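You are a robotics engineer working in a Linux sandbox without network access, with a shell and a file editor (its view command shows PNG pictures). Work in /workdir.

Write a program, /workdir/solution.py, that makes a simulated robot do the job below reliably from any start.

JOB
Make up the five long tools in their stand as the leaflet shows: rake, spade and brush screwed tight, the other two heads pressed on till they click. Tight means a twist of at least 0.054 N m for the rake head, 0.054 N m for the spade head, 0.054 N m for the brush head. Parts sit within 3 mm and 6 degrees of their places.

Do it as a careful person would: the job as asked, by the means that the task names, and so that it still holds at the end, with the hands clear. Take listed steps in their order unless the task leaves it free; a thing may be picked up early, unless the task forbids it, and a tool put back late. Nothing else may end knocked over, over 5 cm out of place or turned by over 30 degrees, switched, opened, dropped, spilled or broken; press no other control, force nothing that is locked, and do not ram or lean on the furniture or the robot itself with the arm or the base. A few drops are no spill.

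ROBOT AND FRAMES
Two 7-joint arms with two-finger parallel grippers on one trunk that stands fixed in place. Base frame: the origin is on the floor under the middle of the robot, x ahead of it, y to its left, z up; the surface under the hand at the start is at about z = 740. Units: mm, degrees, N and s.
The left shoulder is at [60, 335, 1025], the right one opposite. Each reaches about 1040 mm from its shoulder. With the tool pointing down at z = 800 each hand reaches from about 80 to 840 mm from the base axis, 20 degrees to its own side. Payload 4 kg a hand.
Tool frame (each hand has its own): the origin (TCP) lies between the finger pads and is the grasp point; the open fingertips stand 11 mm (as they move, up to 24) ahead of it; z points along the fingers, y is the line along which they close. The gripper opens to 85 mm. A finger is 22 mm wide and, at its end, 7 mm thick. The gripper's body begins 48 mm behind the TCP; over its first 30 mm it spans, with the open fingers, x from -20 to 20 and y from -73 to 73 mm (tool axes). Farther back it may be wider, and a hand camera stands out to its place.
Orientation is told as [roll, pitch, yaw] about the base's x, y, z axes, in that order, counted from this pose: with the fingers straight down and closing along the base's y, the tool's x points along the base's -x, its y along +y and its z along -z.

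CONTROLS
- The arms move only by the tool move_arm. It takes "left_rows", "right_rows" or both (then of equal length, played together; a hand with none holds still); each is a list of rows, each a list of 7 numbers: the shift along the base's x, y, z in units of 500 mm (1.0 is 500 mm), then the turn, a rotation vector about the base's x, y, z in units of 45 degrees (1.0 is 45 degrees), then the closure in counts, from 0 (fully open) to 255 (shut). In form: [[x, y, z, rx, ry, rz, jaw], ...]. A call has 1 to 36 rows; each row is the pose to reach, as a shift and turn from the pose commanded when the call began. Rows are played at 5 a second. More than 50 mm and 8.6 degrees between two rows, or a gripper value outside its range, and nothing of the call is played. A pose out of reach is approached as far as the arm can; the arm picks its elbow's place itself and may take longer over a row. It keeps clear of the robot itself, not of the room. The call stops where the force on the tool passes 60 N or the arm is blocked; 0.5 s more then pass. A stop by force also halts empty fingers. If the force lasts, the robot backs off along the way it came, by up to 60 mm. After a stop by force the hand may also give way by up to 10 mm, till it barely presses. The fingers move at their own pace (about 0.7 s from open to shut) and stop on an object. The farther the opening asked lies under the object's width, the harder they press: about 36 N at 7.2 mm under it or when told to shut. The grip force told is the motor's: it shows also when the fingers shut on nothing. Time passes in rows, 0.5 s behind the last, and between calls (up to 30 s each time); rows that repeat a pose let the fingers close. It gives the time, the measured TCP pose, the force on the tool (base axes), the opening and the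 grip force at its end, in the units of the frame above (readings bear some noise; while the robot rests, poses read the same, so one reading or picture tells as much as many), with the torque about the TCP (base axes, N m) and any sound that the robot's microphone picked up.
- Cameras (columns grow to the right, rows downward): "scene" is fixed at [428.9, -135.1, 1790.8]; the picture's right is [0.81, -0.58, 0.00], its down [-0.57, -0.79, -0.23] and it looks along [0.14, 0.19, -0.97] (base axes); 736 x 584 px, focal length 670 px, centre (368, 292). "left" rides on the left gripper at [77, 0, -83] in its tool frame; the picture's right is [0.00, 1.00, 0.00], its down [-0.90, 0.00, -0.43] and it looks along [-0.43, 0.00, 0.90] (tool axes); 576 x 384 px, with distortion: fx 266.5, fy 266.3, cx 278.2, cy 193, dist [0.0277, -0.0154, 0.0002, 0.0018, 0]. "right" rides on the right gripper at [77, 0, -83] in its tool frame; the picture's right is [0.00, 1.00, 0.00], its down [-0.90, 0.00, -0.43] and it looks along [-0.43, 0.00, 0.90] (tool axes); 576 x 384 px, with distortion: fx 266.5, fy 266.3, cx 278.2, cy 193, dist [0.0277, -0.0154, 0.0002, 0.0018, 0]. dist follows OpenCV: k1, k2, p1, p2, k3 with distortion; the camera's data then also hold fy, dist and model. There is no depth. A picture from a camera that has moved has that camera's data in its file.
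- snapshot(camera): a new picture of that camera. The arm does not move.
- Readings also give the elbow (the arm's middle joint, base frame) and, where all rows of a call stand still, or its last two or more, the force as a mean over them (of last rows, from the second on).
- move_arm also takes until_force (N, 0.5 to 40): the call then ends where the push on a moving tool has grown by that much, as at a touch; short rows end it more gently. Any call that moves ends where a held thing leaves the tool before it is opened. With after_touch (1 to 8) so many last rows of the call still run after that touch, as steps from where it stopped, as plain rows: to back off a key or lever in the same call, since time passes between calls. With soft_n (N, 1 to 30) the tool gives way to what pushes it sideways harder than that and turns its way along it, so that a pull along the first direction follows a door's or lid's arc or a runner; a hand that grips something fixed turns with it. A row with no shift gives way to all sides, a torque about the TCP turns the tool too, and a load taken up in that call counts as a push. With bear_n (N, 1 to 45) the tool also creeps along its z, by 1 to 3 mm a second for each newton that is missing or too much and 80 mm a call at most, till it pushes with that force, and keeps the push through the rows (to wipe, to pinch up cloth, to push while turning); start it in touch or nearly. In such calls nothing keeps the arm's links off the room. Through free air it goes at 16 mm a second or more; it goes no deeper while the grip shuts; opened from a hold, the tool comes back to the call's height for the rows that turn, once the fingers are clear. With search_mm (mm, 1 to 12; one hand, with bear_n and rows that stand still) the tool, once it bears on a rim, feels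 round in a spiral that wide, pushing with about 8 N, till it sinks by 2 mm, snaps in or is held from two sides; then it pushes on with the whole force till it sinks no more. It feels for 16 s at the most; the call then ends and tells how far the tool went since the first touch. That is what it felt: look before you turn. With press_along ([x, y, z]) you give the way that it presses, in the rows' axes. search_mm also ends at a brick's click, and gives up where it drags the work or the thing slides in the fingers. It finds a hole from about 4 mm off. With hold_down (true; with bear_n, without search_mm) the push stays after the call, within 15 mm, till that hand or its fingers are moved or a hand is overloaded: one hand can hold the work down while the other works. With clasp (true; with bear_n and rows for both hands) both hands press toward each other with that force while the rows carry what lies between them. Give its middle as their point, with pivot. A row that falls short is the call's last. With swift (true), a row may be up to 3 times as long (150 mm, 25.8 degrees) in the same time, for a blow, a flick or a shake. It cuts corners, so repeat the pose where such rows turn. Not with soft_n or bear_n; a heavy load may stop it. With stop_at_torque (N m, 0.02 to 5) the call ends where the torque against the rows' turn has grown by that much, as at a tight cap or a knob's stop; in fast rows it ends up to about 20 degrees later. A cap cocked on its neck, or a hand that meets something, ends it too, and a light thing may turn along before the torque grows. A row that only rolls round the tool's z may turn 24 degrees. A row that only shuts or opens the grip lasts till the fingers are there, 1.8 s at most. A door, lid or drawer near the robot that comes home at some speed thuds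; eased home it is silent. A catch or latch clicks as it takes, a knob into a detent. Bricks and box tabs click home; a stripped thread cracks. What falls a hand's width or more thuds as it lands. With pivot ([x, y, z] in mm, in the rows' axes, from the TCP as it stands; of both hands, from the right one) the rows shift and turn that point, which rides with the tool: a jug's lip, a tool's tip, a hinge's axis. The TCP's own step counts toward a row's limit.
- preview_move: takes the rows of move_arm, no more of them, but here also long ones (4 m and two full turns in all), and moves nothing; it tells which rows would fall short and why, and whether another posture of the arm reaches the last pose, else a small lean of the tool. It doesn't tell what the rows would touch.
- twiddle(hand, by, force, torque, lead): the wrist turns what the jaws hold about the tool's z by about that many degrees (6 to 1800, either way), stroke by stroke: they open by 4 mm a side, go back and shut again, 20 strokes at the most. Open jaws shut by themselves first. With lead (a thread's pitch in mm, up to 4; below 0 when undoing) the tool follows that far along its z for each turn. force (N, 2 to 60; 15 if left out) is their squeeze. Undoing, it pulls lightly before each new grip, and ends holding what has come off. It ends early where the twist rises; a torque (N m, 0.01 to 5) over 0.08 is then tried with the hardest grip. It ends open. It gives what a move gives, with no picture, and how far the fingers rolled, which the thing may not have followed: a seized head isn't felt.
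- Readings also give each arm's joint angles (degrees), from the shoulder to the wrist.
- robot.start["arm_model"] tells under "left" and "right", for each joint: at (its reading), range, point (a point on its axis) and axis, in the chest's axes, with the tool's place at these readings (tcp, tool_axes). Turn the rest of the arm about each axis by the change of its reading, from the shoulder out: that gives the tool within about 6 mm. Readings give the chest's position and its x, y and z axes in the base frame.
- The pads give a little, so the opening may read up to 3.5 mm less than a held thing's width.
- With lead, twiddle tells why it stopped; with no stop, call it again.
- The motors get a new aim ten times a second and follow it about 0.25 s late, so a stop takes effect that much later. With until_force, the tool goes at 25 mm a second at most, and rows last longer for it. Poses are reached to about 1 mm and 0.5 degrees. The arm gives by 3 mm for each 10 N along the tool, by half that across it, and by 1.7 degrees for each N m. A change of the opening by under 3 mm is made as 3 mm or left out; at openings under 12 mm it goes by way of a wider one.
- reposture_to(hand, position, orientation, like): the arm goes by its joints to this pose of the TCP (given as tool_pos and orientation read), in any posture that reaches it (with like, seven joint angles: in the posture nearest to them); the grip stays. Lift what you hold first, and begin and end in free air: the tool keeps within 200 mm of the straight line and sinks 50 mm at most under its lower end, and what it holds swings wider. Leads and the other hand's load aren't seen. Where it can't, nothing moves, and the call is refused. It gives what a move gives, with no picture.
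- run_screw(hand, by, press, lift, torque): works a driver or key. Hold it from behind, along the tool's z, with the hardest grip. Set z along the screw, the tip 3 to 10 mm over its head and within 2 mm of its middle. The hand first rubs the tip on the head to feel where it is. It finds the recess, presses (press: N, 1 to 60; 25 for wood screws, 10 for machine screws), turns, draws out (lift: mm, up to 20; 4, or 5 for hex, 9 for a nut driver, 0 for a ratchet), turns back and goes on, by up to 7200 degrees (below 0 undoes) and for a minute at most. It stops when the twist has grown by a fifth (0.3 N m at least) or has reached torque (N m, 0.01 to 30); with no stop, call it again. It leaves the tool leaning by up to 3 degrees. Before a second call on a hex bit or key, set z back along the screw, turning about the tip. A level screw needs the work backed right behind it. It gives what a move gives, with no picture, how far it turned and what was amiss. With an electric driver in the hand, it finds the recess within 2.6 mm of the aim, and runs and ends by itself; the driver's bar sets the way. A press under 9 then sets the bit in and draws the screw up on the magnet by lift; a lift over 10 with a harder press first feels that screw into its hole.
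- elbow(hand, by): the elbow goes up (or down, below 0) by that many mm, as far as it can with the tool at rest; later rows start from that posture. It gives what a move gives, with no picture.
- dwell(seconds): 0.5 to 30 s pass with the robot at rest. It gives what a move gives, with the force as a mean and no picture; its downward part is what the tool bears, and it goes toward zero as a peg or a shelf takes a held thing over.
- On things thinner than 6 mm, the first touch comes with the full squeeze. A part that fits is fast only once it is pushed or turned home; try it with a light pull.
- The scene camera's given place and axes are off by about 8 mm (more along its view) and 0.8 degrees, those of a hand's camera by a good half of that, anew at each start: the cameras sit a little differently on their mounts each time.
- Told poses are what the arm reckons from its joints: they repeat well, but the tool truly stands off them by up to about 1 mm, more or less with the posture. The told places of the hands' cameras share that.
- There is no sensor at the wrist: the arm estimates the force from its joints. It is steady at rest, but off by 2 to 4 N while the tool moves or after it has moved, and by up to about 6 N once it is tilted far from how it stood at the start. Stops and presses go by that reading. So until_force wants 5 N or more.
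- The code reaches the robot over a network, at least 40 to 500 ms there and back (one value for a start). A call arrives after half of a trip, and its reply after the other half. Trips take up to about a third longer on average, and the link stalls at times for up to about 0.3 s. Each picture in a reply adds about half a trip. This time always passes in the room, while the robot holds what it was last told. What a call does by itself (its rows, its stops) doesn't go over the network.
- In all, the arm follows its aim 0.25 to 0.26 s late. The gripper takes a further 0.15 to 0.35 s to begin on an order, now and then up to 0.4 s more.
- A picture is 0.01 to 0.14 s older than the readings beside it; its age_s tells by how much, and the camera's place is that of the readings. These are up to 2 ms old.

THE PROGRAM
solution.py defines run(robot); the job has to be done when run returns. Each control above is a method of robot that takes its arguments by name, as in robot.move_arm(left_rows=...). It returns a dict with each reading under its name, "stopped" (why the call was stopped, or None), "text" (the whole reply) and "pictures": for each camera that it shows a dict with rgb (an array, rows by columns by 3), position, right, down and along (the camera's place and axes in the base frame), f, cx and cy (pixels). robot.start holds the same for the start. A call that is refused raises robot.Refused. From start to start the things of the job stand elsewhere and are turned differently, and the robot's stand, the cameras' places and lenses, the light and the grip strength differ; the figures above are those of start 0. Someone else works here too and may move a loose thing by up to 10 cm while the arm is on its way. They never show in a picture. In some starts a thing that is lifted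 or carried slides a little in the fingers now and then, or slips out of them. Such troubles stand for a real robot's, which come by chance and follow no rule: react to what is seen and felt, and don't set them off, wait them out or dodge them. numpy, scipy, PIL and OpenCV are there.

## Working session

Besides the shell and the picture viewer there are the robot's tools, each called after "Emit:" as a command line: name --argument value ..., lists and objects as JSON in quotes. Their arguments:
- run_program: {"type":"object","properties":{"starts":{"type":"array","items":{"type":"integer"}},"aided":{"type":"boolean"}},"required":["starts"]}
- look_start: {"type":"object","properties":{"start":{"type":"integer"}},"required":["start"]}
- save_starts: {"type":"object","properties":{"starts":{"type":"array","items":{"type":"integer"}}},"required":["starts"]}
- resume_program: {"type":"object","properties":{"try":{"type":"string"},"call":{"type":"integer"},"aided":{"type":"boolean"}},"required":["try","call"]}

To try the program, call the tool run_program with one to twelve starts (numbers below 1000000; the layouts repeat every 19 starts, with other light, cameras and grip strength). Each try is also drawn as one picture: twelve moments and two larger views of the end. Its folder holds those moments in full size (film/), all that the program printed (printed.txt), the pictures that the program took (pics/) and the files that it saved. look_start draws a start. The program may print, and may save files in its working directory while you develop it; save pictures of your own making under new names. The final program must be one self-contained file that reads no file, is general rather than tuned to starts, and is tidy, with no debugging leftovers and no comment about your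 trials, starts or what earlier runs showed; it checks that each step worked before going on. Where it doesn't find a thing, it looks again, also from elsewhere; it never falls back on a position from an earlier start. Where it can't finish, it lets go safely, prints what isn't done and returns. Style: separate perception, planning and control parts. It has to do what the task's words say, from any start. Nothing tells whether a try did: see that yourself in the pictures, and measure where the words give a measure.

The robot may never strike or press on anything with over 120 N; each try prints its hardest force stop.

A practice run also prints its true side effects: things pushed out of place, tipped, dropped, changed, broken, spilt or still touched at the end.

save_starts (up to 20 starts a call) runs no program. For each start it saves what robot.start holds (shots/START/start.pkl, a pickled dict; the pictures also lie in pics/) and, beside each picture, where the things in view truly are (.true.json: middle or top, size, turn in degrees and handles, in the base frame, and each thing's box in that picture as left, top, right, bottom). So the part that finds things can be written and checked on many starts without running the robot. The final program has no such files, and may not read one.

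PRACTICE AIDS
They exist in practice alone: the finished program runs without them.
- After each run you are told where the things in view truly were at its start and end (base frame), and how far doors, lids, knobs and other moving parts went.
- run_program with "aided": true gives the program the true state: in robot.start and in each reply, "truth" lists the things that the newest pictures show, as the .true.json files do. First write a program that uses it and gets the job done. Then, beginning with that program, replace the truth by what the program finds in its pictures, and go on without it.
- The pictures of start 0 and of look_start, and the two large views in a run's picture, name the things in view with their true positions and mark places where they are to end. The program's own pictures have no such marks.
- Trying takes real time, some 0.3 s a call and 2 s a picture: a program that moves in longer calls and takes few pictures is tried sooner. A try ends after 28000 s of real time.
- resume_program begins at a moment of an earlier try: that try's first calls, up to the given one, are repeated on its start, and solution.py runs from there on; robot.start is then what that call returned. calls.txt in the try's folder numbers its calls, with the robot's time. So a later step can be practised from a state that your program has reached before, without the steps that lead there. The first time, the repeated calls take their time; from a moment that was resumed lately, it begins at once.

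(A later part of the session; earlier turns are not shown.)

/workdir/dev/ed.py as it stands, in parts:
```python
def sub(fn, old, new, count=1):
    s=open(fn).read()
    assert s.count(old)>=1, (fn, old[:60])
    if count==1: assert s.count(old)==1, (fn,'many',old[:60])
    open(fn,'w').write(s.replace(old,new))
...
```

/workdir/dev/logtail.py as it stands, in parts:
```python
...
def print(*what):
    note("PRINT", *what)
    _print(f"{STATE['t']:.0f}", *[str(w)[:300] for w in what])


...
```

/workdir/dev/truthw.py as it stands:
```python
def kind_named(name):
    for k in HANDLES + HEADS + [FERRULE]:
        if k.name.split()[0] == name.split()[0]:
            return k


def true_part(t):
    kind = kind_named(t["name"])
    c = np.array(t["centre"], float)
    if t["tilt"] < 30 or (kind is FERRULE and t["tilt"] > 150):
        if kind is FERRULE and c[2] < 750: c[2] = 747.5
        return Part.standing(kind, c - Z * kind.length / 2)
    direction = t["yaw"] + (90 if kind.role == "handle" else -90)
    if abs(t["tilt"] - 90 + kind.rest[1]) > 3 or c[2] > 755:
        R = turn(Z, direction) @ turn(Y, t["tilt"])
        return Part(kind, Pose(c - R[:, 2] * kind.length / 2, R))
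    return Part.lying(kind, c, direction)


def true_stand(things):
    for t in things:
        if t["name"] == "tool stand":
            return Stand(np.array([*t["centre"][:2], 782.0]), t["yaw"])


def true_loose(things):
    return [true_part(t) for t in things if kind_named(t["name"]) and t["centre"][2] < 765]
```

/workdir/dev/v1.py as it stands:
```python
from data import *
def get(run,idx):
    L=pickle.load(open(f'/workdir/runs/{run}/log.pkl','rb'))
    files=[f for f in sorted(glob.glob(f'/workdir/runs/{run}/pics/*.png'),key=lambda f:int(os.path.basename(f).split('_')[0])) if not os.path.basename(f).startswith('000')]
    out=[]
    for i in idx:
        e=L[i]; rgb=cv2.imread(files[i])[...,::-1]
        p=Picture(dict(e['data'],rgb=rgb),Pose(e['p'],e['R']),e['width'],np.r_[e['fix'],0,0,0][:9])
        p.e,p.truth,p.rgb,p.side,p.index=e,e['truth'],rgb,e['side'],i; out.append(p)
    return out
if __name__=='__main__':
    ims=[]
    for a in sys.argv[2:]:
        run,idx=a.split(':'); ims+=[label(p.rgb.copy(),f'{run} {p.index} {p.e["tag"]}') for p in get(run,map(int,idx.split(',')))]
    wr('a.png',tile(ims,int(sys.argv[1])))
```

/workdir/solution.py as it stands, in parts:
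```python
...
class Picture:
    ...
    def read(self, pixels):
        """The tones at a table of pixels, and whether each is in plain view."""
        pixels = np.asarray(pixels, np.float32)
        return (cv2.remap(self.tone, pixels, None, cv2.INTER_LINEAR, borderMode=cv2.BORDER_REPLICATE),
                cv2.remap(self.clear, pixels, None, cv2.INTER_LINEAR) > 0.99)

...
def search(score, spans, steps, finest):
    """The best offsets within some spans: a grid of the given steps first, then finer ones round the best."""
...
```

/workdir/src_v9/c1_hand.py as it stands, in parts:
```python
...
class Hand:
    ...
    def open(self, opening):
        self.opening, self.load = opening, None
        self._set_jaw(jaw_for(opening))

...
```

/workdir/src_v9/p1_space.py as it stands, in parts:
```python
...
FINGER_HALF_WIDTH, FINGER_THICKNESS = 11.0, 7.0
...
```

```bash
cd /workdir; python - <<'E'
import ast,re,collections
src=open('solution.py').read(); t=ast.parse(src)
defs=[]
for n in ast.walk(t):
    if isinstance(n,(ast.FunctionDef,ast.ClassDef)): defs.append(n.name)
for n in t.body:
    if isinstance(n,ast.Assign):
        for x in n.targets:
            for y in ast.walk(x):
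                if isinstance(y,ast.Name): defs.append(y.id)
    if isinstance(n,(ast.Import,ast.ImportFrom)):
        defs+= [a.asname or a.name for a in n.names]
words=collections.Counter(re.findall(r'\w+',src))
print('unused:',[d for d in defs if words[d]<2])
print('long lines:',[(i+1,len(l)) for i,l in enumerate(src.split('\n')) if len(l)>135])
print([l.strip()[:100] for l in src.split('\n') if re.search(r'print\(|open\(["\']|pickle|truth|debug|start \d|TODO',l)])
# unused locals / args
for f in ast.walk(t):
    if isinstance(f,ast.FunctionDef):
        st={n.id for n in ast.walk(f) if isinstance(n,ast.Name) and isinstance(n.ctx,ast.Store)}|{a.arg for a in f.args.args}
        ld={n.id for n in ast.walk(f) if isinstance(n,ast.Name) and isinstance(n.ctx,ast.Load)}
        u=[x for x in st-ld if x not in('_','self')]
        if u: print(f.name,u)
E
cat src/c1_hand.py
```

```text
unused: ['ndimage', 'FINGER_THICKNESS']
long lines: []
['print("Giving up.")', 'print(f"Setback: {mishap}.")', 'print("Not done: " + ", ".join(missing) + "." if missing else "All five tools are made up.")']


# ======================================================================================================
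# Control: one arm
# ======================================================================================================

class Mishap(Exception):
    """A step did not work out; it may be worth another go."""


class NoWay(Mishap):
    """An arm found no way, and has not moved into anything."""


class GivenUp(Exception):
    """There were too many mishaps."""


def jaw_for(opening):
    return float(np.interp(opening, [0.0, 18.5, 38.5, 85.0], [255.0, 200.0, 140.0, 0.0]))


class Hand:
    """One arm: its orders and its latest readings."""

    def __init__(self, robot, side):
        self.robot, self.side = robot, side
        self.chain = Chain(robot.start["arm_model"][side], np.array(robot.start["chest position"]))
        self.jaw, self.opening, self.load, self.fix, self.clicks = 0.0, 85.0, None, np.zeros(9), 0
        self._read(robot.start)
        self.aim = self.pose

    def _read(self, reply):
        side = self.side
        self.pose = Pose(reply[f"{side}_tool_pos"] + self.fix[6:], from_rpy(reply[f"{side}_orientation"]))
        self.q = np.array(reply[f"{side}_joint angles"], float)
        self.width = reply[f"{side}_gripper_width"]
        self.force, self.torque = (np.array(reply[f"{side}_{name}"], float) for name in ("wrist_force", "torque"))
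        self.clicks += any(sound in str(reply.get("heard")) for sound in ("snap", "click"))
        return reply

    def correct(self, fix):
        """Takes on a correction of the camera and of the arm's told place; see Picture."""
        self.pose, self.aim, self.fix = *(pose.shifted(fix[6:] - self.fix[6:]) for pose in (self.pose, self.aim)), fix

    def _play(self, rows, goal, **options):
        try:
            reply = self._read(self.robot.move_arm(**{f"{self.side}_rows": rows}, **options))
        except self.robot.Refused as refusal:
            raise Mishap(f"a move of the {self.side} hand was refused") from refusal
        strayed = np.linalg.norm(self.pose.p - goal.p) > 3.0
        self.aim = self.pose if reply["stopped"] or strayed else goal
        return reply

    def line(self, goal, step=25.0, turn_step=8.0, **options):
        """Moves straight to a pose; tells whether the call was stopped on the way."""
        shift, twist = self.aim.way_to(goal)
        count = int(np.clip(np.ceil(max(np.linalg.norm(shift) / step, np.linalg.norm(twist) / turn_step)), 1, 36))
        rows = [[*(shift * k / count / 500), *(twist * k / count / 45), self.jaw] for k in range(1, count + 1)]
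        return bool(self._play(rows, goal, **options)["stopped"])

    def go(self, goal, **options):
        """Moves straight to a pose that has to be reached."""
        for _ in range(2):
            if self.line(goal, **options):
                break
            if self.aim is goal:
                return
        raise Mishap(f"the {self.side} hand did not get where it should")

    def follow(self, *legs):
        """Goes through legs in one call. Each is an opening, which is set first, and the poses that come after."""
        rows, pose = [], self.aim
        for opening, poses in legs:
            self.opening, jaw, self.jaw = opening, self.jaw, jaw_for(opening)
            for pose in [pose] * (jaw != self.jaw) + poses + poses[-1:]:
                shift, twist = self.aim.way_to(pose)
                rows.append([*(shift / 500), *(twist / 45), self.jaw])
        if self._play(rows, pose)["stopped"] or np.linalg.norm(self.pose.p - pose.p) > 5.0:
            raise Mishap(f"the {self.side} hand did not get where it should")

    def trim(self, goal):
        """Takes out what is left of the way to a pose, by the readings."""
        for _ in range(3):
            shift, twist = self.pose.way_to(goal)
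            if np.linalg.norm(shift) < 0.7 and np.linalg.norm(twist) < 0.7:
                return
            self.go(Pose(self.aim.p + shift, goal.R @ self.pose.R.T @ self.aim.R))

    def sink(self, depth, force, step=3.0):
        """Goes down by that much at most, or till it meets that force, and stays there without pressing on."""
        goal = self.aim.shifted(-depth * Z)
        if not self.line(goal, step=step, until_force=force) and self.pose.p[2] > goal.p[2] + 2.0:
            self.aim = goal
            self.line(goal.shifted((self.pose.p[2] - goal.p[2]) * Z))

    def open(self, opening):
        self.opening, self.load = opening, None
        self._set_jaw(jaw_for(opening))

    def shut(self):
        self._set_jaw(jaw_for(0.0))
        self.opening = self.width

    def _set_jaw(self, jaw):
        if jaw != self.jaw:
            self.jaw = jaw
            self._play([[0.0] * 6 + [jaw]], self.aim)

    @property
    def empty(self):
        return self.load is None or self.width < 2.0

    def holds(self, width):
        return 0.73 * width < self.width < width + 2.5

    def rest(self, seconds=0.5):
        self._read(self.robot.dwell(seconds=seconds))

    def twist_about(self, axis):
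        """The torque that the hand reads about an upright axis through a point, in N m."""
        self.rest()
        return self.torque[2] + np.cross(self.pose.p - axis, self.force)[2] / 1000

    def swing(self, q):
        """Goes by the joints to a posture; tells whether the robot agreed to."""
        self.aim = Pose(*self.chain.forward(q)[:2])
        try:
            reply = self.robot.reposture_to(hand=self.side, position=(self.aim.p - self.fix[6:]).tolist(),
                                            orientation=to_rpy(self.aim.R).tolist(), like=q.tolist())
        except self.robot.Refused:
            self.aim = self.pose
            return False
        if self._read(reply)["stopped"] or np.linalg.norm(self.pose.p - self.aim.p) > 5.0:
            self.aim = self.pose
            raise Mishap(f"the {self.side} arm was stopped on its way")
        return True

    def picture(self):
        self.rest()
        data = self.robot.snapshot(camera=self.side)["pictures"][self.side]
        return Picture(data, self.pose.shifted(-self.fix[6:]), self.width, self.fix)
```

```bash
cd /workdir/src; grep -n "FINGER_THICKNESS\|ndimage" *.py; grep -ln "ndimage\|FINGER_THICKNESS" ../dev/*tail*.py ../dev/v1.py ../dev/mock.py 2>/dev/null
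```

```text
a_geom.py:15:from scipy import ndimage
p1_space.py:7:FINGER_HALF_WIDTH, FINGER_THICKNESS = 11.0, 7.0
```

```bash
cd /workdir/src; cat p1_space.py
```

```text
# ======================================================================================================
# Planning: the robot's shape, the room it has, and its postures
# ======================================================================================================

FINGER_HALF_WIDTH, FINGER_THICKNESS = 11.0, 7.0
CAMERA_PLACE = np.array([77.0, 0.0, -83.0])


def fingertip(opening):
    """How far the fingertips stand ahead of the TCP: they swing back as they open."""
    return np.sqrt(57.15 ** 2 - (opening / 2 - 5.0) ** 2) - 32.5


def finger_links(opening):
    """The (y, z) of the two joints of a finger's outer link."""
    return (opening / 2 + 18 + 0.06 * opening, fingertip(opening) - 48), (55 + 0.11 * opening, -65 - 0.35 * opening)


def beads(a, b, radius, count):
    """Spheres (x, y, z, radius) in a row."""
    return np.c_[np.linspace(a, b, count), np.full(count, radius)]


@lru_cache(maxsize=None)
def hand_shape(opening):
    """The hand as spheres in the tool's frame."""
    h, tip = opening / 2, fingertip(opening)
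    knee, heel = finger_links(opening)
    finger = [beads([x, h + y, tip - back], [x, h + y, tip - 37], 1.5, 7)
              for x in (-9.5, -3.0, 3.0, 9.5) for y, back in ((1.5, 1.5), (5.5, 1.5), (8.5, 7.0))]
    for x in (-1, 1):
        finger += [beads([7 * x, *knee], [7 * x, *heel], 7.5, 7), beads([6 * x, *heel], [6 * x, 30, -92], 9, 4),
                   beads([13 * x, h + 7, tip - 44], [13 * x, 13, -80], 7.5, 7)]
    finger = np.concatenate(finger)
    body = [beads([0, -12, -68], [0, 12, -68], 21, 2), beads([0, -22, -92], [0, 22, -92], 26, 2),
            beads([0, 0, -122], [0, 0, -180], 42, 4), beads([0, 0, -205], [0, 0, -310], 50, 4),
            beads([83, 0, -101], [83, 0, -101], 22, 1), beads([48, 0, -121], [64, 0, -114], 10, 2),
            beads([57, -28, -158], [57, 28, -158], 23, 4), beads([-38, 0, -102], [-38, 0, -102], 26, 1)]
    return np.concatenate([finger, finger * [1, -1, 1, 1], *body])


def part_shape(part):
    """A part as spheres."""
    kind = part.kind
    if kind.role == "handle":
        return np.r_[beads(part.at(6), part.at(74), 11, 7), beads(part.at(85), part.at(157), 4.5, 10)]
    if kind.role == "ferrule":
        return beads(part.middle, part.middle, 10, 1)
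    return np.r_[beads(part.at(6), part.at(12), 8, 2), beads(part.at(26), part.at(kind.length - 9), kind.bulk[0], 3)]


def placed(spheres, p, R):
    """Spheres of the tool's frame at one tool pose or at an array of them."""
    centres = spheres[:, :3] @ np.swapaxes(R, -1, -2) + p[..., None, :]
    return np.concatenate([centres, np.broadcast_to(spheres[:, 3:], centres.shape[:-1] + (1,))], -1)


def arm_shape(joints):
    """Upper arm and forearm as spheres, from the joints' points."""
    shoulder, elbow, wrist = (joints[..., i, None, :] for i in (1, 3, 5))
    share = np.linspace(0.25, 1.0, 6)[:, None]
    centres = np.concatenate([shoulder + share * (elbow - shoulder), elbow + share * (wrist - elbow)], -2)
    return np.concatenate([centres, np.full(centres.shape[:-1] + (1,), 62.0)], -1)


def block(pose, low, high, rounding=0.0):
    """An obstacle: the box between two corners of a frame, grown all round by `rounding`."""
    low, high = np.array(low, float), np.array(high, float)
    return pose.world((low + high) / 2), pose.R, (high - low) / 2, rounding


def part_blocks(part):
    kind, (w, t) = part.kind, part.kind.bulk
    if kind.role == "handle":
        return [block(part.pose, [-t, -w, 0], [t, w, GRIP_LENGTH]),
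                block(part.pose, [0, 0, GRIP_LENGTH], [0, 0, kind.length - SHAFT_RADIUS], SHAFT_RADIUS)]
    if kind.role == "ferrule":
        return [block(part.pose, [-3, -3, 4], [3, 3, kind.length - 4], 5.0)]
    return [block(part.pose, [-3, -3, 3], [3, 3, 16], 4.0),
            block(part.pose, [3 - t, 3 - w, 19], [t - 3, w - 3, kind.length - 2], 3.0)]


def stand_block(stand):
    return block(stand.pose, [*-STAND_HALF, -STAND_HEIGHT], [*STAND_HALF, 0.0])


def room_blocks(world):
    floor, half = Pose(np.zeros(3), np.eye(3)), world.leaflet[2]
    return [block(floor, [world.front - 20, -2000, 0], [2000, 2000, TABLE - 8]),
            block(floor, [-1000, world.wall, 0], [2000, 2000, 3000], 10.0),
            block(floor, [world.front, -2000, 0], [2000, world.border - 150, TABLE + 170]),
            block(floor, [-200, -430, 0], [160, 430, 900], 10.0),
            block(world.sheet, [0, -half, -50], [150, half, LEAFLET_LENGTH], 6.0)]


def obstacles(world):
    blocks = room_blocks(world) + [b for part in world.loose for b in part_blocks(part)]
    if world.stand is not None:
        blocks += [stand_block(world.stand)] + [b for part in world.in_stand() for b in part_blocks(part)]
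    return blocks


def arm_blocks(chain, q):
    """An arm at rest, as an obstacle for the other one."""
    p, R, joints, _ = chain.forward(q)
    hand = np.r_[beads([0, 0, -20], [0, 0, -20], 75, 1), beads([25, 0, -100], [0, 0, -260], 85, 3)]
    return [(ball[:3], np.eye(3), np.zeros(3), ball[3]) for ball in np.r_[placed(hand, p, R), arm_shape(joints)[2:]]]


class Space:
    """Tells how much room there is between spheres and a set of obstacles."""

    def __init__(self, blocks):
        centres, R, self.half, self.rounding = (np.array(column, np.float32) for column in zip(*blocks))
        self.axes = R.transpose(1, 2, 0).reshape(3, -1)
        self.offsets = np.einsum("mi,mij->jm", centres, R)

    def room(self, spheres):
        spheres = spheres.astype(np.float32)
        local = (spheres[..., :3] @ self.axes).reshape(spheres.shape[:-1] + self.offsets.shape) - self.offsets
        out = np.abs(local) - self.half.T
        distance = np.sqrt(np.square(np.maximum(out, 0)).sum(-2)) + np.minimum(out.max(-2), 0) - self.rounding
        return (distance.min(-1) - spheres[..., 3]).min(-1)
```

```bash
cd /workdir/src; PYTHONPATH=../dev python - <<'E'
from ed import *
sub('a_geom.py','from scipy import ndimage\n','')
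sub('p1_space.py','FINGER_HALF_WIDTH, FINGER_THICKNESS = 11.0, 7.0','FINGER_HALF_WIDTH = 11.0')
E
cd ../dev; python build.py; python mock.py 0 7; cp ../solution.py /workdir/dev/final_candidate1.py; md5sum ../solution.py; tail -5 ../solution.py
```

```text
2312 lines
7 15 sim 1208 cpu 16 yel:l-5 fer:r46 rak:r scr:l80 spa:r scr:r55 bru:r scr:r55 tam:r wip:r OK
adb2a9a5f980c387df26bdf8a282a2e9  ../solution.py
        return True


def run(robot):
    Job(robot).run()
```

Emit:
run_program --starts '[400,401,402,403,404,405,406,407,408,409,410,411]' --aided false

```text
start 400: the program ran to its end; ended at 1907 s after 836 calls; force stops 0; side effects: none; picture: runs/049_start400/film.png
truly, at the start (base frame, mm): tool stand middle [724.0, 23.0, 761.0], turned -93.0 degrees; red tool handle middle [489.0, -15.0, 748.0], turned -91.0 degrees; ferrule middle [538.0, 200.0, 747.0], turned 92.0 degrees; yellow tool handle middle [486.0, 142.0, 748.0], turned -94.0 degrees; ferrule middle [564.0, 257.0, 747.0], turned -106.0 degrees; green tool handle middle [495.0, -50.0, 748.0], turned -90.0 degrees; ferrule middle [690.0, 238.0, 747.0], turned -83.0 degrees; blue tool handle middle [468.0, 96.0, 748.0], turned -96.0 degrees; ferrule middle [638.0, 104.0, 747.0], turned 179.0 degrees; white tool handle middle [510.0, 43.0, 748.0], turned -84.0 degrees; ferrule middle [640.0, -71.0, 747.0], turned -22.0 degrees; rake head middle [487.0, -102.0, 745.0], turned -141.0 degrees; spade head middle [617.0, -10.0, 745.0], turned -105.0 degrees; brush head middle [587.0, -92.0, 747.0], turned 125.0 degrees; tamper head middle [731.0, -260.0, 751.0], turned -74.0 degrees; wiper head middle [476.0, -284.0, 748.0], turned 119.0 degrees
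truly, at the end (base frame, mm): tool stand middle [724.0, 23.0, 761.0], turned -93.0 degrees; red tool handle middle [739.0, 132.0, 830.0], turned -95.0 degrees; ferrule middle [729.0, -33.0, 837.0], turned 58.0 degrees; yellow tool handle middle [736.0, 77.0, 830.0], turned -95.0 degrees; ferrule middle [726.0, -87.0, 837.0], turned -139.0 degrees; green tool handle middle [732.0, 22.0, 830.0], turned -96.0 degrees; ferrule middle [735.0, 78.0, 837.0], turned -118.0 degrees; blue tool handle middle [729.0, -32.0, 830.0], turned -93.0 degrees; ferrule middle [739.0, 133.0, 837.0], turned 174.0 degrees; white tool handle middle [725.0, -87.0, 830.0], turned -93.0 degrees; ferrule middle [732.0, 23.0, 837.0], turned -28.0 degrees; rake head middle [739.0, 132.0, 922.0], turned 85.0 degrees; spade head middle [736.0, 77.0, 926.0], turned 84.0 degrees; brush head middle [732.0, 22.0, 920.0], turned -173.0 degrees; tamper head middle [729.0, -32.0, 921.0], turned 177.0 degrees; wiper head middle [725.0, -87.0, 923.0], turned 86.0 degrees
All five tools are made up.

start 401: the program ran to its end; ended at 2536 s after 1071 calls; force stops 0; side effects: none; picture: runs/049_start401/film.png
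truly, at the start (base frame, mm): tool stand middle [714.0, 27.0, 761.0], turned -103.0 degrees; red tool handle middle [522.0, -60.0, 748.0], turned -88.0 degrees; ferrule middle [441.0, 23.0, 747.0], turned -166.0 degrees; yellow tool handle middle [538.0, 102.0, 748.0], turned -95.0 degrees; ferrule middle [532.0, 279.0, 747.0], turned -116.0 degrees; green tool handle middle [545.0, -100.0, 748.0], turned -90.0 degrees; ferrule middle [700.0, 294.0, 747.0], turned -55.0 degrees; blue tool handle middle [546.0, 45.0, 748.0], turned -80.0 degrees; ferrule middle [454.0, 221.0, 747.0], turned 166.0 degrees; white tool handle middle [545.0, -14.0, 748.0], turned -90.0 degrees; ferrule middle [617.0, 282.0, 747.0], turned -66.0 degrees; rake head middle [608.0, -155.0, 745.0], turned 174.0 degrees; spade head middle [512.0, -315.0, 745.0], turned 27.0 degrees; brush head middle [706.0, -412.0, 747.0], turned 68.0 degrees; tamper head middle [761.0, -256.0, 751.0], turned 84.0 degrees; wiper head middle [647.0, -303.0, 748.0], turned -77.0 degrees
truly, at the end (base frame, mm): tool stand middle [714.0, 27.0, 761.0], turned -103.0 degrees; red tool handle middle [747.0, 132.0, 830.0], turned -103.0 degrees; ferrule middle [721.0, 25.0, 837.0], turned 163.0 degrees; yellow tool handle middle [734.0, 78.0, 830.0], turned -106.0 degrees; ferrule middle [708.0, -28.0, 837.0], turned -172.0 degrees; green tool handle middle [722.0, 25.0, 830.0], turned -105.0 degrees; ferrule middle [747.0, 133.0, 837.0], turned -97.0 degrees; blue tool handle middle [709.0, -29.0, 830.0], turned -103.0 degrees; ferrule middle [696.0, -82.0, 837.0], turned 93.0 degrees; white tool handle middle [696.0, -82.0, 830.0], turned -103.0 degrees; ferrule middle [734.0, 79.0, 837.0], turned -116.0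 degrees; rake head middle [747.0, 132.0, 922.0], turned 80.0 degrees; spade head middle [734.0, 78.0, 926.0], turned 83.0 degrees; brush head middle [722.0, 25.0, 920.0], turned 179.0 degrees; tamper head middle [709.0, -29.0, 921.0], turned 168.0 degrees; wiper head middle [696.0, -82.0, 923.0], turned 77.0 degrees
Setback: the rake did not get tight.
All five tools are made up.

start 402: the program ran to its end; ended at 1979 s after 1037 calls; force stops 0; side effects: none; picture: runs/049_start402/film.png
truly, at the start (base frame, mm): tool stand middle [659.0, 61.0, 761.0], turned -101.0 degrees; red tool handle middle [493.0, 50.0, 748.0], turned -80.0 degrees; ferrule middle [559.0, 241.0, 747.0], turned 118.0 degrees; yellow tool handle middle [487.0, 191.0, 748.0], turned -96.0 degrees; ferrule middle [619.0, 311.0, 747.0], turned 87.0 degrees; green tool handle middle [492.0, -16.0, 748.0], turned -91.0 degrees; ferrule middle [526.0, 419.0, 747.0], turned -45.0 degrees; blue tool handle middle [481.0, 148.0, 748.0], turned -92.0 degrees; ferrule middle [455.0, 365.0, 747.0], turned 161.0 degrees; white tool handle middle [466.0, 101.0, 748.0], turned -93.0 degrees; ferrule middle [560.0, 286.0, 747.0], turned -10.0 degrees; rake head middle [545.0, -148.0, 745.0], turned 50.0 degrees; spade head middle [701.0, -166.0, 745.0], turned -72.0 degrees; brush head middle [702.0, -254.0, 747.0], turned -170.0 degrees; tamper head middle [473.0, -87.0, 751.0], turned 103.0 degrees; wiper head middle [628.0, -201.0, 748.0], turned 31.0 degrees
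truly, at the end (base frame, mm): tool stand middle [659.0, 61.0, 761.0], turned -101.0 degrees; red tool handle middle [688.0, 168.0, 830.0], turned -100.0 degrees; ferrule middle [688.0, 168.0, 837.0], turned 109.0 degrees; yellow tool handle middle [677.0, 113.0, 830.0], turned -103.0 degrees; ferrule middle [677.0, 114.0, 837.0], turned 47.0 degrees; green tool handle middle [667.0, 59.0, 830.0], turned -103.0 degrees; ferrule middle [645.0, -48.0, 837.0], turned -127.0 degrees; blue tool handle middle [655.0, 6.0, 830.0], turned -101.0 degrees; ferrule middle [655.0, 6.0, 837.0], turned 119.0 degrees; white tool handle middle [645.0, -48.0, 830.0], turned -101.0 degrees; ferrule middle [666.0, 60.0, 837.0], turned -36.0 degrees; rake head middle [688.0, 168.0, 922.0], turned 84.0 degrees; spade head middle [677.0, 113.0, 926.0], turned 80.0 degrees; brush head middle [667.0, 59.0, 920.0], turned 159.0 degrees; tamper head middle [655.0, 6.0, 921.0], turned 178.0 degrees; wiper head middle [645.0, -48.0, 923.0], turned 78.0 degrees
Setback: the right arm was stopped on its way.
Setback: the rake did not get tight.
All five tools are made up.

start 403: the program ran to its end; ended at 1889 s after 955 calls; force stops 0; side effects: none; picture: runs/049_start403/film.png
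truly, at the start (base frame, mm): tool stand middle [712.0, 35.0, 761.0], turned -90.0 degrees; red tool handle middle [560.0, -53.0, 748.0], turned -89.0 degrees; ferrule middle [534.0, -100.0, 747.0], turned -25.0 degrees; yellow tool handle middle [574.0, 102.0, 748.0], turned -76.0 degrees; ferrule middle [445.0, 275.0, 747.0], turned 68.0 degrees; green tool handle middle [610.0, -145.0, 748.0], turned -93.0 degrees; ferrule middle [735.0, 268.0, 747.0], turned 99.0 degrees; blue tool handle middle [558.0, 48.0, 748.0], turned -91.0 degrees; ferrule middle [658.0, 244.0, 747.0], turned -159.0 degrees; white tool handle middle [531.0, -1.0, 748.0], turned -91.0 degrees; ferrule middle [521.0, 227.0, 747.0], turned -40.0 degrees; rake head middle [747.0, -271.0, 745.0], turned 7.0 degrees; spade head middle [539.0, -259.0, 745.0], turned 90.0 degrees; brush head middle [547.0, -199.0, 747.0], turned -145.0 degrees; tamper head middle [794.0, -103.0, 751.0], turned 1.0 degrees; wiper head middle [793.0, -182.0, 748.0], turned -155.0 degrees
truly, at the end (base frame, mm): tool stand middle [712.0, 35.0, 761.0], turned -90.0 degrees; red tool handle middle [720.0, 145.0, 830.0], turned -90.0 degrees; ferrule middle [720.0, 36.0, 837.0], turned 49.0 degrees; yellow tool handle middle [720.0, 90.0, 830.0], turned -92.0 degrees; ferrule middle [719.0, -75.0, 837.0], turned -23.0 degrees; green tool handle middle [720.0, 35.0, 830.0], turned -92.0 degrees; ferrule middle [720.0, 91.0, 837.0], turned 80.0 degrees; blue tool handle middle [719.0, -20.0, 830.0], turned -90.0 degrees; ferrule middle [720.0, 146.0, 837.0], turned 142.0 degrees; white tool handle middle [719.0, -75.0, 830.0], turned -90.0 degrees; ferrule middle [720.0, -20.0, 837.0], turned -55.0 degrees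; rake head middle [720.0, 145.0, 922.0], turned 90.0 degrees; spade head middle [720.0, 90.0, 926.0], turned 89.0 degrees; brush head middle [720.0, 35.0, 920.0], turned 168.0 degrees; tamper head middle [719.0, -20.0, 921.0], turned 169.0 degrees; wiper head middle [719.0, -75.0, 923.0], turned 89.0 degrees
Setback: the right arm was stopped on its way.
Setback: the right arm was stopped on its way.
All five tools are made up.

start 404: the program ran to its end; ended at 1832 s after 905 calls; force stops 0; side effects: none; picture: runs/049_start404/film.png
truly, at the start (base frame, mm): tool stand middle [734.0, 34.0, 761.0], turned -91.0 degrees; red tool handle middle [595.0, 0.0, 748.0], turned -90.0 degrees; ferrule middle [839.0, 244.0, 747.0], turned 154.0 degrees; yellow tool handle middle [587.0, 140.0, 748.0], turned -86.0 degrees; ferrule middle [740.0, 334.0, 747.0], turned 168.0 degrees; green tool handle middle [575.0, -52.0, 748.0], turned -95.0 degrees; ferrule middle [675.0, 270.0, 747.0], turned -120.0 degrees; blue tool handle middle [594.0, 100.0, 748.0], turned -89.0 degrees; ferrule middle [605.0, 215.0, 747.0], turned -68.0 degrees; white tool handle middle [595.0, 50.0, 748.0], turned -90.0 degrees; ferrule middle [664.0, 363.0, 747.0], turned 95.0 degrees; rake head middle [868.0, -48.0, 745.0], turned -17.0 degrees; spade head middle [738.0, -184.0, 745.0], turned 78.0 degrees; brush head middle [693.0, -275.0, 747.0], turned 149.0 degrees; tamper head middle [485.0, -113.0, 752.0], turned 13.0 degrees; wiper head middle [472.0, 29.0, 748.0], turned 65.0 degrees
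truly, at the end (base frame, mm): tool stand middle [734.0, 34.0, 761.0], turned -91.0 degrees; red tool handle middle [745.0, 144.0, 830.0], turned -91.0 degrees; ferrule middle [745.0, 145.0, 837.0], turned -177.0 degrees; yellow tool handle middle [744.0, 88.0, 830.0], turned -93.0 degrees; ferrule middle [740.0, -21.0, 837.0], turned 121.0 degrees; green tool handle middle [742.0, 34.0, 830.0], turned -94.0 degrees; ferrule middle [742.0, 34.0, 837.0], turned -153.0 degrees; blue tool handle middle [740.0, -21.0, 830.0], turned -91.0 degrees; ferrule middle [744.0, 89.0, 837.0], turned -84.0 degrees; white tool handle middle [739.0, -76.0, 830.0], turned -91.0 degrees; ferrule middle [739.0, -77.0, 837.0], turned 49.0 degrees; rake head middle [745.0, 144.0, 922.0], turned 89.0 degrees; spade head middle [744.0, 88.0, 926.0], turned 86.0 degrees; brush head middle [742.0, 34.0, 920.0], turned 140.0 degrees; tamper head middle [740.0, -21.0, 921.0], turned 176.0 degrees; wiper head middle [740.0, -76.0, 923.0], turned 89.0 degrees
Setback: the fingers did not get the brush as they should.
All five tools are made up.

start 405: the program ran to its end; ended at 2209 s after 1115 calls; force stops 0; side effects: none; picture: runs/049_start405/film.png
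truly, at the start (base frame, mm): tool stand middle [713.0, 157.0, 761.0], turned -91.0 degrees; red tool handle middle [533.0, 99.0, 748.0], turned -84.0 degrees; ferrule middle [618.0, 335.0, 747.0], turned -2.0 degrees; yellow tool handle middle [529.0, 274.0, 748.0], turned -93.0 degrees; ferrule middle [637.0, 293.0, 747.0], turned -106.0 degrees; green tool handle middle [545.0, 50.0, 748.0], turned -90.0 degrees; ferrule middle [578.0, 438.0, 747.0], turned -45.0 degrees; blue tool handle middle [566.0, 198.0, 748.0], turned -100.0 degrees; ferrule middle [529.0, 382.0, 747.0], turned -160.0 degrees; white tool handle middle [545.0, 150.0, 748.0], turned -90.0 degrees; ferrule middle [770.0, 343.0, 747.0], turned -155.0 degrees; rake head middle [700.0, -220.0, 745.0], turned 179.0 degrees; spade head middle [648.0, -37.0, 745.0], turned 93.0 degrees; brush head middle [533.0, 4.0, 747.0], turned 172.0 degrees; tamper head middle [537.0, -59.0, 752.0], turned -105.0 degrees; wiper head middle [721.0, -62.0, 748.0], turned 101.0 degrees
truly, at the end (base frame, mm): tool stand middle [713.0, 157.0, 761.0], turned -91.0 degrees; red tool handle middle [723.0, 268.0, 830.0], turned -92.0 degrees; ferrule middle [721.0, 158.0, 837.0], turned -151.0 degrees; yellow tool handle middle [722.0, 213.0, 830.0], turned -91.0 degrees; ferrule middle [722.0, 213.0, 837.0], turned -122.0 degrees; green tool handle middle [721.0, 157.0, 830.0], turned -94.0 degrees; ferrule middle [718.0, 47.0, 837.0], turned -105.0 degrees; blue tool handle middle [720.0, 102.0, 830.0], turned -91.0 degrees; ferrule middle [719.0, 103.0, 837.0], turned 140.0 degrees; white tool handle middle [719.0, 47.0, 830.0], turned -91.0 degrees; ferrule middle [723.0, 268.0, 837.0], turned -125.0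 degrees; rake head middle [723.0, 268.0, 922.0], turned 89.0 degrees; spade head middle [722.0, 213.0, 926.0], turned 88.0 degrees; brush head middle [721.0, 157.0, 920.0], turned -174.0 degrees; tamper head middle [721.0, 103.0, 921.0], turned 176.0 degrees; wiper head middle [719.0, 47.0, 923.0], turned 92.0 degrees
Setback: the left hand did not get where it should.
Setback: the rake did not get tight.
All five tools are made up.

start 406: the program ran to its end; ended at 1862 s after 949 calls; force stops 0; side effects: none; picture: runs/049_start406/film.png
truly, at the start (base frame, mm): tool stand middle [800.0, -79.0, 761.0], turned -87.0 degrees; red tool handle middle [634.0, -92.0, 748.0], turned -97.0 degrees; ferrule middle [530.0, 122.0, 747.0], turned -116.0 degrees; yellow tool handle middle [644.0, 114.0, 748.0], turned -104.0 degrees; ferrule middle [750.0, 165.0, 747.0], turned -106.0 degrees; green tool handle middle [606.0, -149.0, 748.0], turned -86.0 degrees; ferrule middle [636.0, 236.0, 747.0], turned -68.0 degrees; blue tool handle middle [570.0, 20.0, 748.0], turned -80.0 degrees; ferrule middle [594.0, 181.0, 747.0], turned 63.0 degrees; white tool handle middle [611.0, -40.0, 748.0], turned -86.0 degrees; ferrule middle [678.0, 332.0, 747.0], turned 36.0 degrees; rake head middle [699.0, -216.0, 745.0], turned -145.0 degrees; spade head middle [635.0, -254.0, 745.0], turned 165.0 degrees; brush head middle [517.0, -363.0, 747.0], turned 166.0 degrees; tamper head middle [778.0, -426.0, 751.0], turned -52.0 degrees; wiper head middle [688.0, -352.0, 748.0], turned -147.0 degrees
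truly, at the end (base frame, mm): tool stand middle [800.0, -79.0, 761.0], turned -87.0 degrees; red tool handle middle [802.0, 31.0, 830.0], turned -85.0 degrees; ferrule middle [808.0, -78.0, 837.0], turned -114.0 degrees; yellow tool handle middle [805.0, -24.0, 830.0], turned -88.0 degrees; ferrule middle [802.0, 32.0, 837.0], turned -142.0 degrees; green tool handle middle [808.0, -79.0, 830.0], turned -88.0 degrees; ferrule middle [811.0, -134.0, 837.0], turned -140.0 degrees; blue tool handle middle [811.0, -134.0, 830.0], turned -87.0 degrees; ferrule middle [805.0, -23.0, 837.0], turned 51.0 degrees; white tool handle middle [814.0, -189.0, 830.0], turned -87.0 degrees; ferrule middle [813.0, -188.0, 837.0], turned -20.0 degrees; rake head middle [802.0, 31.0, 922.0], turned 99.0 degrees; spade head middle [805.0, -24.0, 926.0], turned 87.0 degrees; brush head middle [808.0, -79.0, 920.0], turned -161.0 degrees; tamper head middle [812.0, -134.0, 921.0], turned -176.0 degrees; wiper head middle [815.0, -189.0, 923.0], turned 93.0 degrees
Setback: the brush has tipped in the fingers.
Setback: the brush has tipped in the fingers.
All five tools are made up.

start 407: the program ran to its end; ended at 2113 s after 930 calls; force stops 0; side effects: none; picture: runs/049_start407/film.png
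truly, at the start (base frame, mm): tool stand middle [653.0, 169.0, 761.0], turned -90.0 degrees; red tool handle middle [490.0, 93.0, 748.0], turned -89.0 degrees; ferrule middle [578.0, 491.0, 747.0], turned -76.0 degrees; yellow tool handle middle [480.0, 233.0, 748.0], turned -89.0 degrees; ferrule middle [440.0, 464.0, 747.0], turned 87.0 degrees; green tool handle middle [488.0, 57.0, 748.0], turned -88.0 degrees; ferrule middle [551.0, 340.0, 747.0], turned 175.0 degrees; blue tool handle middle [497.0, 183.0, 748.0], turned -90.0 degrees; ferrule middle [733.0, 406.0, 747.0], turned 2.0 degrees; white tool handle middle [505.0, 135.0, 748.0], turned -96.0 degrees; ferrule middle [660.0, 462.0, 747.0], turned 167.0 degrees; rake head middle [544.0, -1.0, 745.0], turned -149.0 degrees; spade head middle [726.0, -29.0, 745.0], turned -19.0 degrees; brush head middle [436.0, -27.0, 747.0], turned -178.0 degrees; tamper head middle [548.0, -163.0, 751.0], turned -23.0 degrees; wiper head middle [485.0, -91.0, 748.0], turned 177.0 degrees
truly, at the end (base frame, mm): tool stand middle [653.0, 169.0, 761.0], turned -90.0 degrees; red tool handle middle [661.0, 279.0, 830.0], turned -92.0 degrees; ferrule middle [661.0, 114.0, 837.0], turned -137.0 degrees; yellow tool handle middle [661.0, 224.0, 830.0], turned -93.0 degrees; ferrule middle [660.0, 59.0, 837.0], turned -4.0 degrees; green tool handle middle [661.0, 169.0, 830.0], turned -92.0 degrees; ferrule middle [661.0, 279.0, 837.0], turned 128.0 degrees; blue tool handle middle [660.0, 114.0, 830.0], turned -90.0 degrees; ferrule middle [661.0, 224.0, 837.0], turned -14.0 degrees; white tool handle middle [660.0, 59.0, 830.0], turned -90.0 degrees; ferrule middle [661.0, 169.0, 837.0], turned 136.0 degrees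; rake head middle [661.0, 279.0, 922.0], turned 90.0 degrees; spade head middle [661.0, 224.0, 926.0], turned 91.0 degrees; brush head middle [661.0, 169.0, 920.0], turned 168.0 degrees; tamper head middle [661.0, 113.0, 921.0], turned 180.0 degrees; wiper head middle [660.0, 59.0, 923.0], turned 89.0 degrees
All five tools are made up.

start 408: the program ran to its end; ended at 2204 s after 973 calls; force stops 0; side effects: none; picture: runs/049_start408/film.png
truly, at the start (base frame, mm): tool stand middle [642.0, -45.0, 761.0], turned -91.0 degrees; red tool handle middle [476.0, -56.0, 748.0], turned -98.0 degrees; ferrule middle [661.0, 320.0, 747.0], turned -48.0 degrees; yellow tool handle middle [469.0, 100.0, 748.0], turned -90.0 degrees; ferrule middle [419.0, 238.0, 747.0], turned 139.0 degrees; green tool handle middle [492.0, -140.0, 748.0], turned -113.0 degrees; ferrule middle [730.0, 229.0, 747.0], turned -21.0 degrees; blue tool handle middle [502.0, 46.0, 748.0], turned -94.0 degrees; ferrule middle [729.0, 49.0, 747.0], turned -161.0 degrees; white tool handle middle [482.0, -3.0, 748.0], turned -96.0 degrees; ferrule middle [520.0, 302.0, 747.0], turned -35.0 degrees; rake head middle [480.0, -246.0, 745.0], turned 62.0 degrees; spade head middle [491.0, -312.0, 745.0], turned -116.0 degrees; brush head middle [541.0, 144.0, 747.0], turned -6.0 degrees; tamper head middle [836.0, -208.0, 751.0], turned 154.0 degrees; wiper head middle [737.0, -177.0, 748.0], turned 93.0 degrees
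truly, at the end (base frame, mm): tool stand middle [641.0, -45.0, 761.0], turned -91.0 degrees; red tool handle middle [652.0, 65.0, 830.0], turned -93.0 degrees; ferrule middle [647.0, -100.0, 837.0], turned -101.0 degrees; yellow tool handle middle [651.0, 10.0, 830.0], turned -94.0 degrees; ferrule middle [649.0, -44.0, 837.0], turned 78.0 degrees; green tool handle middle [649.0, -45.0, 830.0], turned -94.0 degrees; ferrule middle [650.0, 11.0, 837.0], turned -54.0 degrees; blue tool handle middle [648.0, -100.0, 830.0], turned -91.0 degrees; ferrule middle [652.0, 66.0, 837.0], turned -72.0 degrees; white tool handle middle [647.0, -155.0, 830.0], turned -91.0 degrees; ferrule middle [646.0, -154.0, 837.0], turned -96.0 degrees; rake head middle [652.0, 65.0, 922.0], turned 84.0 degrees; spade head middle [651.0, 10.0, 926.0], turned 87.0 degrees; brush head middle [649.0, -45.0, 920.0], turned 161.0 degrees; tamper head middle [648.0, -100.0, 921.0], turned 165.0 degrees; wiper head middle [647.0, -155.0, 923.0], turned 89.0 degrees
All five tools are made up.

start 409: the program ran to its end; ended at 1700 s after 900 calls; force stops 0; side effects: none; picture: runs/049_start409/film.png
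truly, at the start (base frame, mm): tool stand middle [697.0, 153.0, 761.0], turned -89.0 degrees; red tool handle middle [540.0, 97.0, 748.0], turned -93.0 degrees; ferrule middle [699.0, 400.0, 747.0], turned -77.0 degrees; yellow tool handle middle [545.0, 250.0, 748.0], turned -90.0 degrees; ferrule middle [546.0, 313.0, 747.0], turned -37.0 degrees; green tool handle middle [530.0, 51.0, 748.0], turned -97.0 degrees; ferrule middle [785.0, 125.0, 747.0], turned -175.0 degrees; blue tool handle middle [548.0, 192.0, 748.0], turned -91.0 degrees; ferrule middle [487.0, 305.0, 747.0], turned -3.0 degrees; white tool handle middle [526.0, 139.0, 748.0], turned -89.0 degrees; ferrule middle [778.0, 275.0, 747.0], turned 120.0 degrees; rake head middle [655.0, -78.0, 745.0], turned 97.0 degrees; spade head middle [791.0, 3.0, 745.0], turned -18.0 degrees; brush head middle [465.0, -156.0, 747.0], turned 118.0 degrees; tamper head middle [665.0, -153.0, 751.0], turned 134.0 degrees; wiper head middle [541.0, -64.0, 748.0], turned -178.0 degrees
truly, at the end (base frame, mm): tool stand middle [697.0, 153.0, 761.0], turned -89.0 degrees; red tool handle middle [704.0, 263.0, 830.0], turned -88.0 degrees; ferrule middle [705.0, 154.0, 837.0], turned -121.0 degrees; yellow tool handle middle [705.0, 208.0, 830.0], turned -90.0 degrees; ferrule middle [705.0, 209.0, 837.0], turned -82.0 degrees; green tool handle middle [706.0, 153.0, 830.0], turned -89.0 degrees; ferrule middle [707.0, 44.0, 837.0], turned 146.0 degrees; blue tool handle middle [706.0, 98.0, 830.0], turned -89.0 degrees; ferrule middle [706.0, 99.0, 837.0], turned -62.0 degrees; white tool handle middle [707.0, 43.0, 830.0], turned -89.0 degrees; ferrule middle [703.0, 264.0, 837.0], turned 112.0 degrees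; rake head middle [704.0, 263.0, 922.0], turned 89.0 degrees; spade head middle [705.0, 208.0, 926.0], turned 92.0 degrees; brush head middle [706.0, 153.0, 920.0], turned 173.0 degrees; tamper head middle [707.0, 98.0, 921.0], turned 180.0 degrees; wiper head middle [708.0, 43.0, 923.0], turned 91.0 degrees
All five tools are made up.

start 410: the program ran to its end; ended at 2064 s after 967 calls; force stops 0; side effects: none; picture: runs/049_start410/film.png
truly, at the start (base frame, mm): tool stand middle [691.0, 166.0, 761.0], turned -94.0 degrees; red tool handle middle [518.0, 101.0, 748.0], turned -99.0 degrees; ferrule middle [766.0, 345.0, 747.0], turned -164.0 degrees; yellow tool handle middle [545.0, 250.0, 748.0], turned -90.0 degrees; ferrule middle [529.0, 306.0, 747.0], turned -107.0 degrees; green tool handle middle [543.0, 43.0, 748.0], turned -82.0 degrees; ferrule middle [676.0, 410.0, 747.0], turned 43.0 degrees; blue tool handle middle [539.0, 198.0, 748.0], turned -98.0 degrees; ferrule middle [639.0, 351.0, 747.0], turned 1.0 degrees; white tool handle middle [545.0, 150.0, 748.0], turned -90.0 degrees; ferrule middle [474.0, 405.0, 747.0], turned -171.0 degrees; rake head middle [580.0, -34.0, 745.0], turned 66.0 degrees; spade head middle [677.0, -91.0, 745.0], turned 98.0 degrees; brush head middle [538.0, -218.0, 747.0], turned -170.0 degrees; tamper head middle [796.0, -141.0, 751.0], turned -180.0 degrees; wiper head middle [746.0, -37.0, 748.0], turned -155.0 degrees
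truly, at the end (base frame, mm): tool stand middle [691.0, 166.0, 761.0], turned -94.0 degrees; yellow tool handle middle [703.0, 220.0, 830.0], turned -96.0 degrees; green tool handle middle [699.0, 166.0, 830.0], turned -95.0 degrees; ferrule middle [695.0, 111.0, 837.0], turned -5.0 degrees; blue tool handle middle [695.0, 111.0, 830.0], turned -94.0 degrees; ferrule middle [703.0, 221.0, 837.0], turned -35.0 degrees; white tool handle middle [692.0, 56.0, 830.0], turned -94.0 degrees; ferrule middle [692.0, 56.0, 837.0], turned 108.0 degrees; spade head middle [703.0, 220.0, 926.0], turned 82.0 degrees; brush head middle [699.0, 166.0, 920.0], turned -171.0 degrees; tamper head middle [696.0, 110.0, 921.0], turned 164.0 degrees; wiper head middle [692.0, 56.0, 923.0], turned 86.0 degrees
Setback: the fingers did not get the white handle as they should.
All five tools are made up.

start 411: the program ran to its end; ended at 2667 s after 1230 calls; force stops 0; side effects: none; picture: runs/049_start411/film.png
truly, at the start (base frame, mm): tool stand middle [686.0, 85.0, 761.0], turned -91.0 degrees; red tool handle middle [516.0, 56.0, 748.0], turned -87.0 degrees; ferrule middle [478.0, 301.0, 747.0], turned -82.0 degrees; yellow tool handle middle [643.0, 290.0, 748.0], turned -92.0 degrees; ferrule middle [668.0, 361.0, 747.0], turned -54.0 degrees; green tool handle middle [550.0, -14.0, 748.0], turned -111.0 degrees; ferrule middle [773.0, 124.0, 747.0], turned 155.0 degrees; blue tool handle middle [527.0, 158.0, 748.0], turned -83.0 degrees; ferrule middle [523.0, 255.0, 747.0], turned 95.0 degrees; white tool handle middle [521.0, 102.0, 748.0], turned -91.0 degrees; ferrule middle [787.0, 406.0, 747.0], turned 110.0 degrees; rake head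 middle [473.0, -129.0, 745.0], turned -103.0 degrees; spade head middle [621.0, -185.0, 745.0], turned 35.0 degrees; brush head middle [645.0, -114.0, 747.0], turned 104.0 degrees; tamper head middle [715.0, -167.0, 751.0], turned 65.0 degrees; wiper head middle [772.0, -10.0, 748.0], turned 34.0 degrees
truly, at the end (base frame, mm): tool stand middle [685.0, 85.0, 761.0], turned -91.0 degrees; red tool handle middle [696.0, 195.0, 830.0], turned -92.0 degrees; ferrule middle [691.0, 30.0, 837.0], turned -144.0 degrees; yellow tool handle middle [695.0, 140.0, 830.0], turned -93.0 degrees; ferrule middle [693.0, 86.0, 837.0], turned -100.0 degrees; green tool handle middle [694.0, 85.0, 830.0], turned -93.0 degrees; ferrule middle [696.0, 196.0, 837.0], turned -117.0 degrees; blue tool handle middle [692.0, 30.0, 830.0], turned -91.0 degrees; ferrule middle [695.0, 140.0, 837.0], turned 49.0 degrees; white tool handle middle [691.0, -25.0, 830.0], turned -91.0 degrees; ferrule middle [690.0, -25.0, 837.0], turned 66.0 degrees; rake head middle [696.0, 195.0, 922.0], turned 90.0 degrees; spade head middle [695.0, 140.0, 926.0], turned 90.0 degrees; brush head middle [694.0, 85.0, 920.0], turned 169.0 degrees; tamper head middle [692.0, 30.0, 921.0], turned 178.0 degrees; wiper head middle [691.0, -25.0, 923.0], turned 89.0 degrees
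Setback: the fingers did not get the wiper as they should.
Setback: the rake did not get tight.
Setback: the red handle is nowhere to be seen.
Setback: the red handle is not home.
Setback: the red handle is not home.
All five tools are made up.
```

```bash
cd /workdir/runs; ls 049_start401; head -c 1500 049_start401/calls.txt; echo; for r in 043 044 047 048; do cat ${r}_*/printed.txt | grep Setback | sed 's/(.*//' | sort | uniq -c | sort -rn | head -8; echo; done
```

```text
calls.txt
film
film.png
pics
printed.txt
solution.py
1 3.5 s reposture_to
2 7.2 s reposture_to
3 10.7 s reposture_to
4 14.4 s reposture_to
5 18.0 s reposture_to
6 21.6 s reposture_to
7 24.5 s reposture_to
8 27.4 s reposture_to
9 28.9 s dwell
10 29.4 s snapshot
11 32.7 s reposture_to
12 34.1 s dwell
13 34.6 s snapshot
14 37.7 s reposture_to
15 39.2 s dwell
16 39.7 s snapshot
17 42.3 s reposture_to
18 44.7 s reposture_to
19 47.5 s reposture_to
20 50.4 s reposture_to
21 51.8 s dwell
22 52.3 s snapshot
23 55.5 s reposture_to
24 57.0 s dwell
25 57.4 s snapshot
26 60.2 s reposture_to
27 62.8 s reposture_to
28 64.3 s dwell
29 64.7 s snapshot
30 68.2 s reposture_to
31 71.0 s reposture_to
32 72.5 s dwell
33 72.9 s snapshot
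34 75.8 s reposture_to
35 78.7 s reposture_to
36 80.2 s dwell
37 80.6 s snapshot
38 84.2 s reposture_to
39 87.7 s reposture_to
40 89.1 s dwell
41 89.6 s snapshot
42 93.4 s reposture_to
43 96.7 s reposture_to
44 99.9 s reposture_to
45 104.1 s reposture_to
46 106.8 s reposture_to
47 108.2 s dwell
48 108.7 s snapshot
49 112.2 s reposture_to
50 115.4 s reposture_to
51 118.8 s reposture_to
52 120.2 s dwell
53 120.7 s snapshot
54 124.8 s reposture_to
55 127.9 s reposture_to
56 131.3 s reposture_to
57 132.8 s dwell
58 133.2 s snapshot
59 142.9 s reposture_to
60 146.1 s reposture_to
61 149.2 s reposture_to
62 152.4 s reposture_to
63 153.9 s dwell
64 154.3 s snapshot
65 157.6 s reposture_to
66 159.8 s reposture_to
67 161.3 s dwell
68 161.8 s snapshot
69 170.7 s reposture_to
70 173.3 s reposture_to
71 176.9 s reposture_to
72 17
      1 669 Setback: the ferrule is not where it was.
      1 591 Setback: the fingers did not get the ferrule as they should.
      1 476 Setback: the fingers did not get the ferrule as they should.
      1 261 Setback: the fingers did not get the wiper as they should.
      1 178 Setback: the fingers did not get the wiper as they should.
      1 1364 Setback: the brush has tipped in the fingers.
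      1 1185 Setback: the fingers did not get the brush as they should.

      1 789 Setback: the fingers did not get the ferrule as they should.
      1 698 Setback: the left arm was stopped on its way.
      1 600 Setback: the fingers did not get the ferrule as they should.
      1 588 Setback: the fingers did not get the ferrule as they should.
      1 437 Setback: the left arm was stopped on its way.
      1 429 Setback: the fingers did not get the ferrule as they should.
      1 4039 Setback: the tamper did not go in.
      1 379 Setback: the red handle cannot be fitted as it is held.

      1 76 Setback: the right camera did not get a good view of the stand.
      1 650 Setback: the right arm was stopped on its way.
      1 352 Setback: the right arm was stopped on its way.
      1 1547 Setback: the tamper has tipped in the fingers.
      1 1502 Setback: the right hand did not get where it should.
      1 1166 Setback: the brush has tipped in the fingers.

      1 674 Setback: the left hand did not get where it should.
      1 624 Setback: the left arm was stopped on its way.
      1 606 Setback: the right arm was stopped on its way.
      1 447 Setback: the left arm was stopped on its way.
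      1 220 Setback: the red handle cannot be fitted as it is held.
      1 1997 Setback: the right arm was stopped on its way.
      1 1920 Setback: the tamper is not where it was.
      1 1798 Setback: the right arm was stopped on its way.
```

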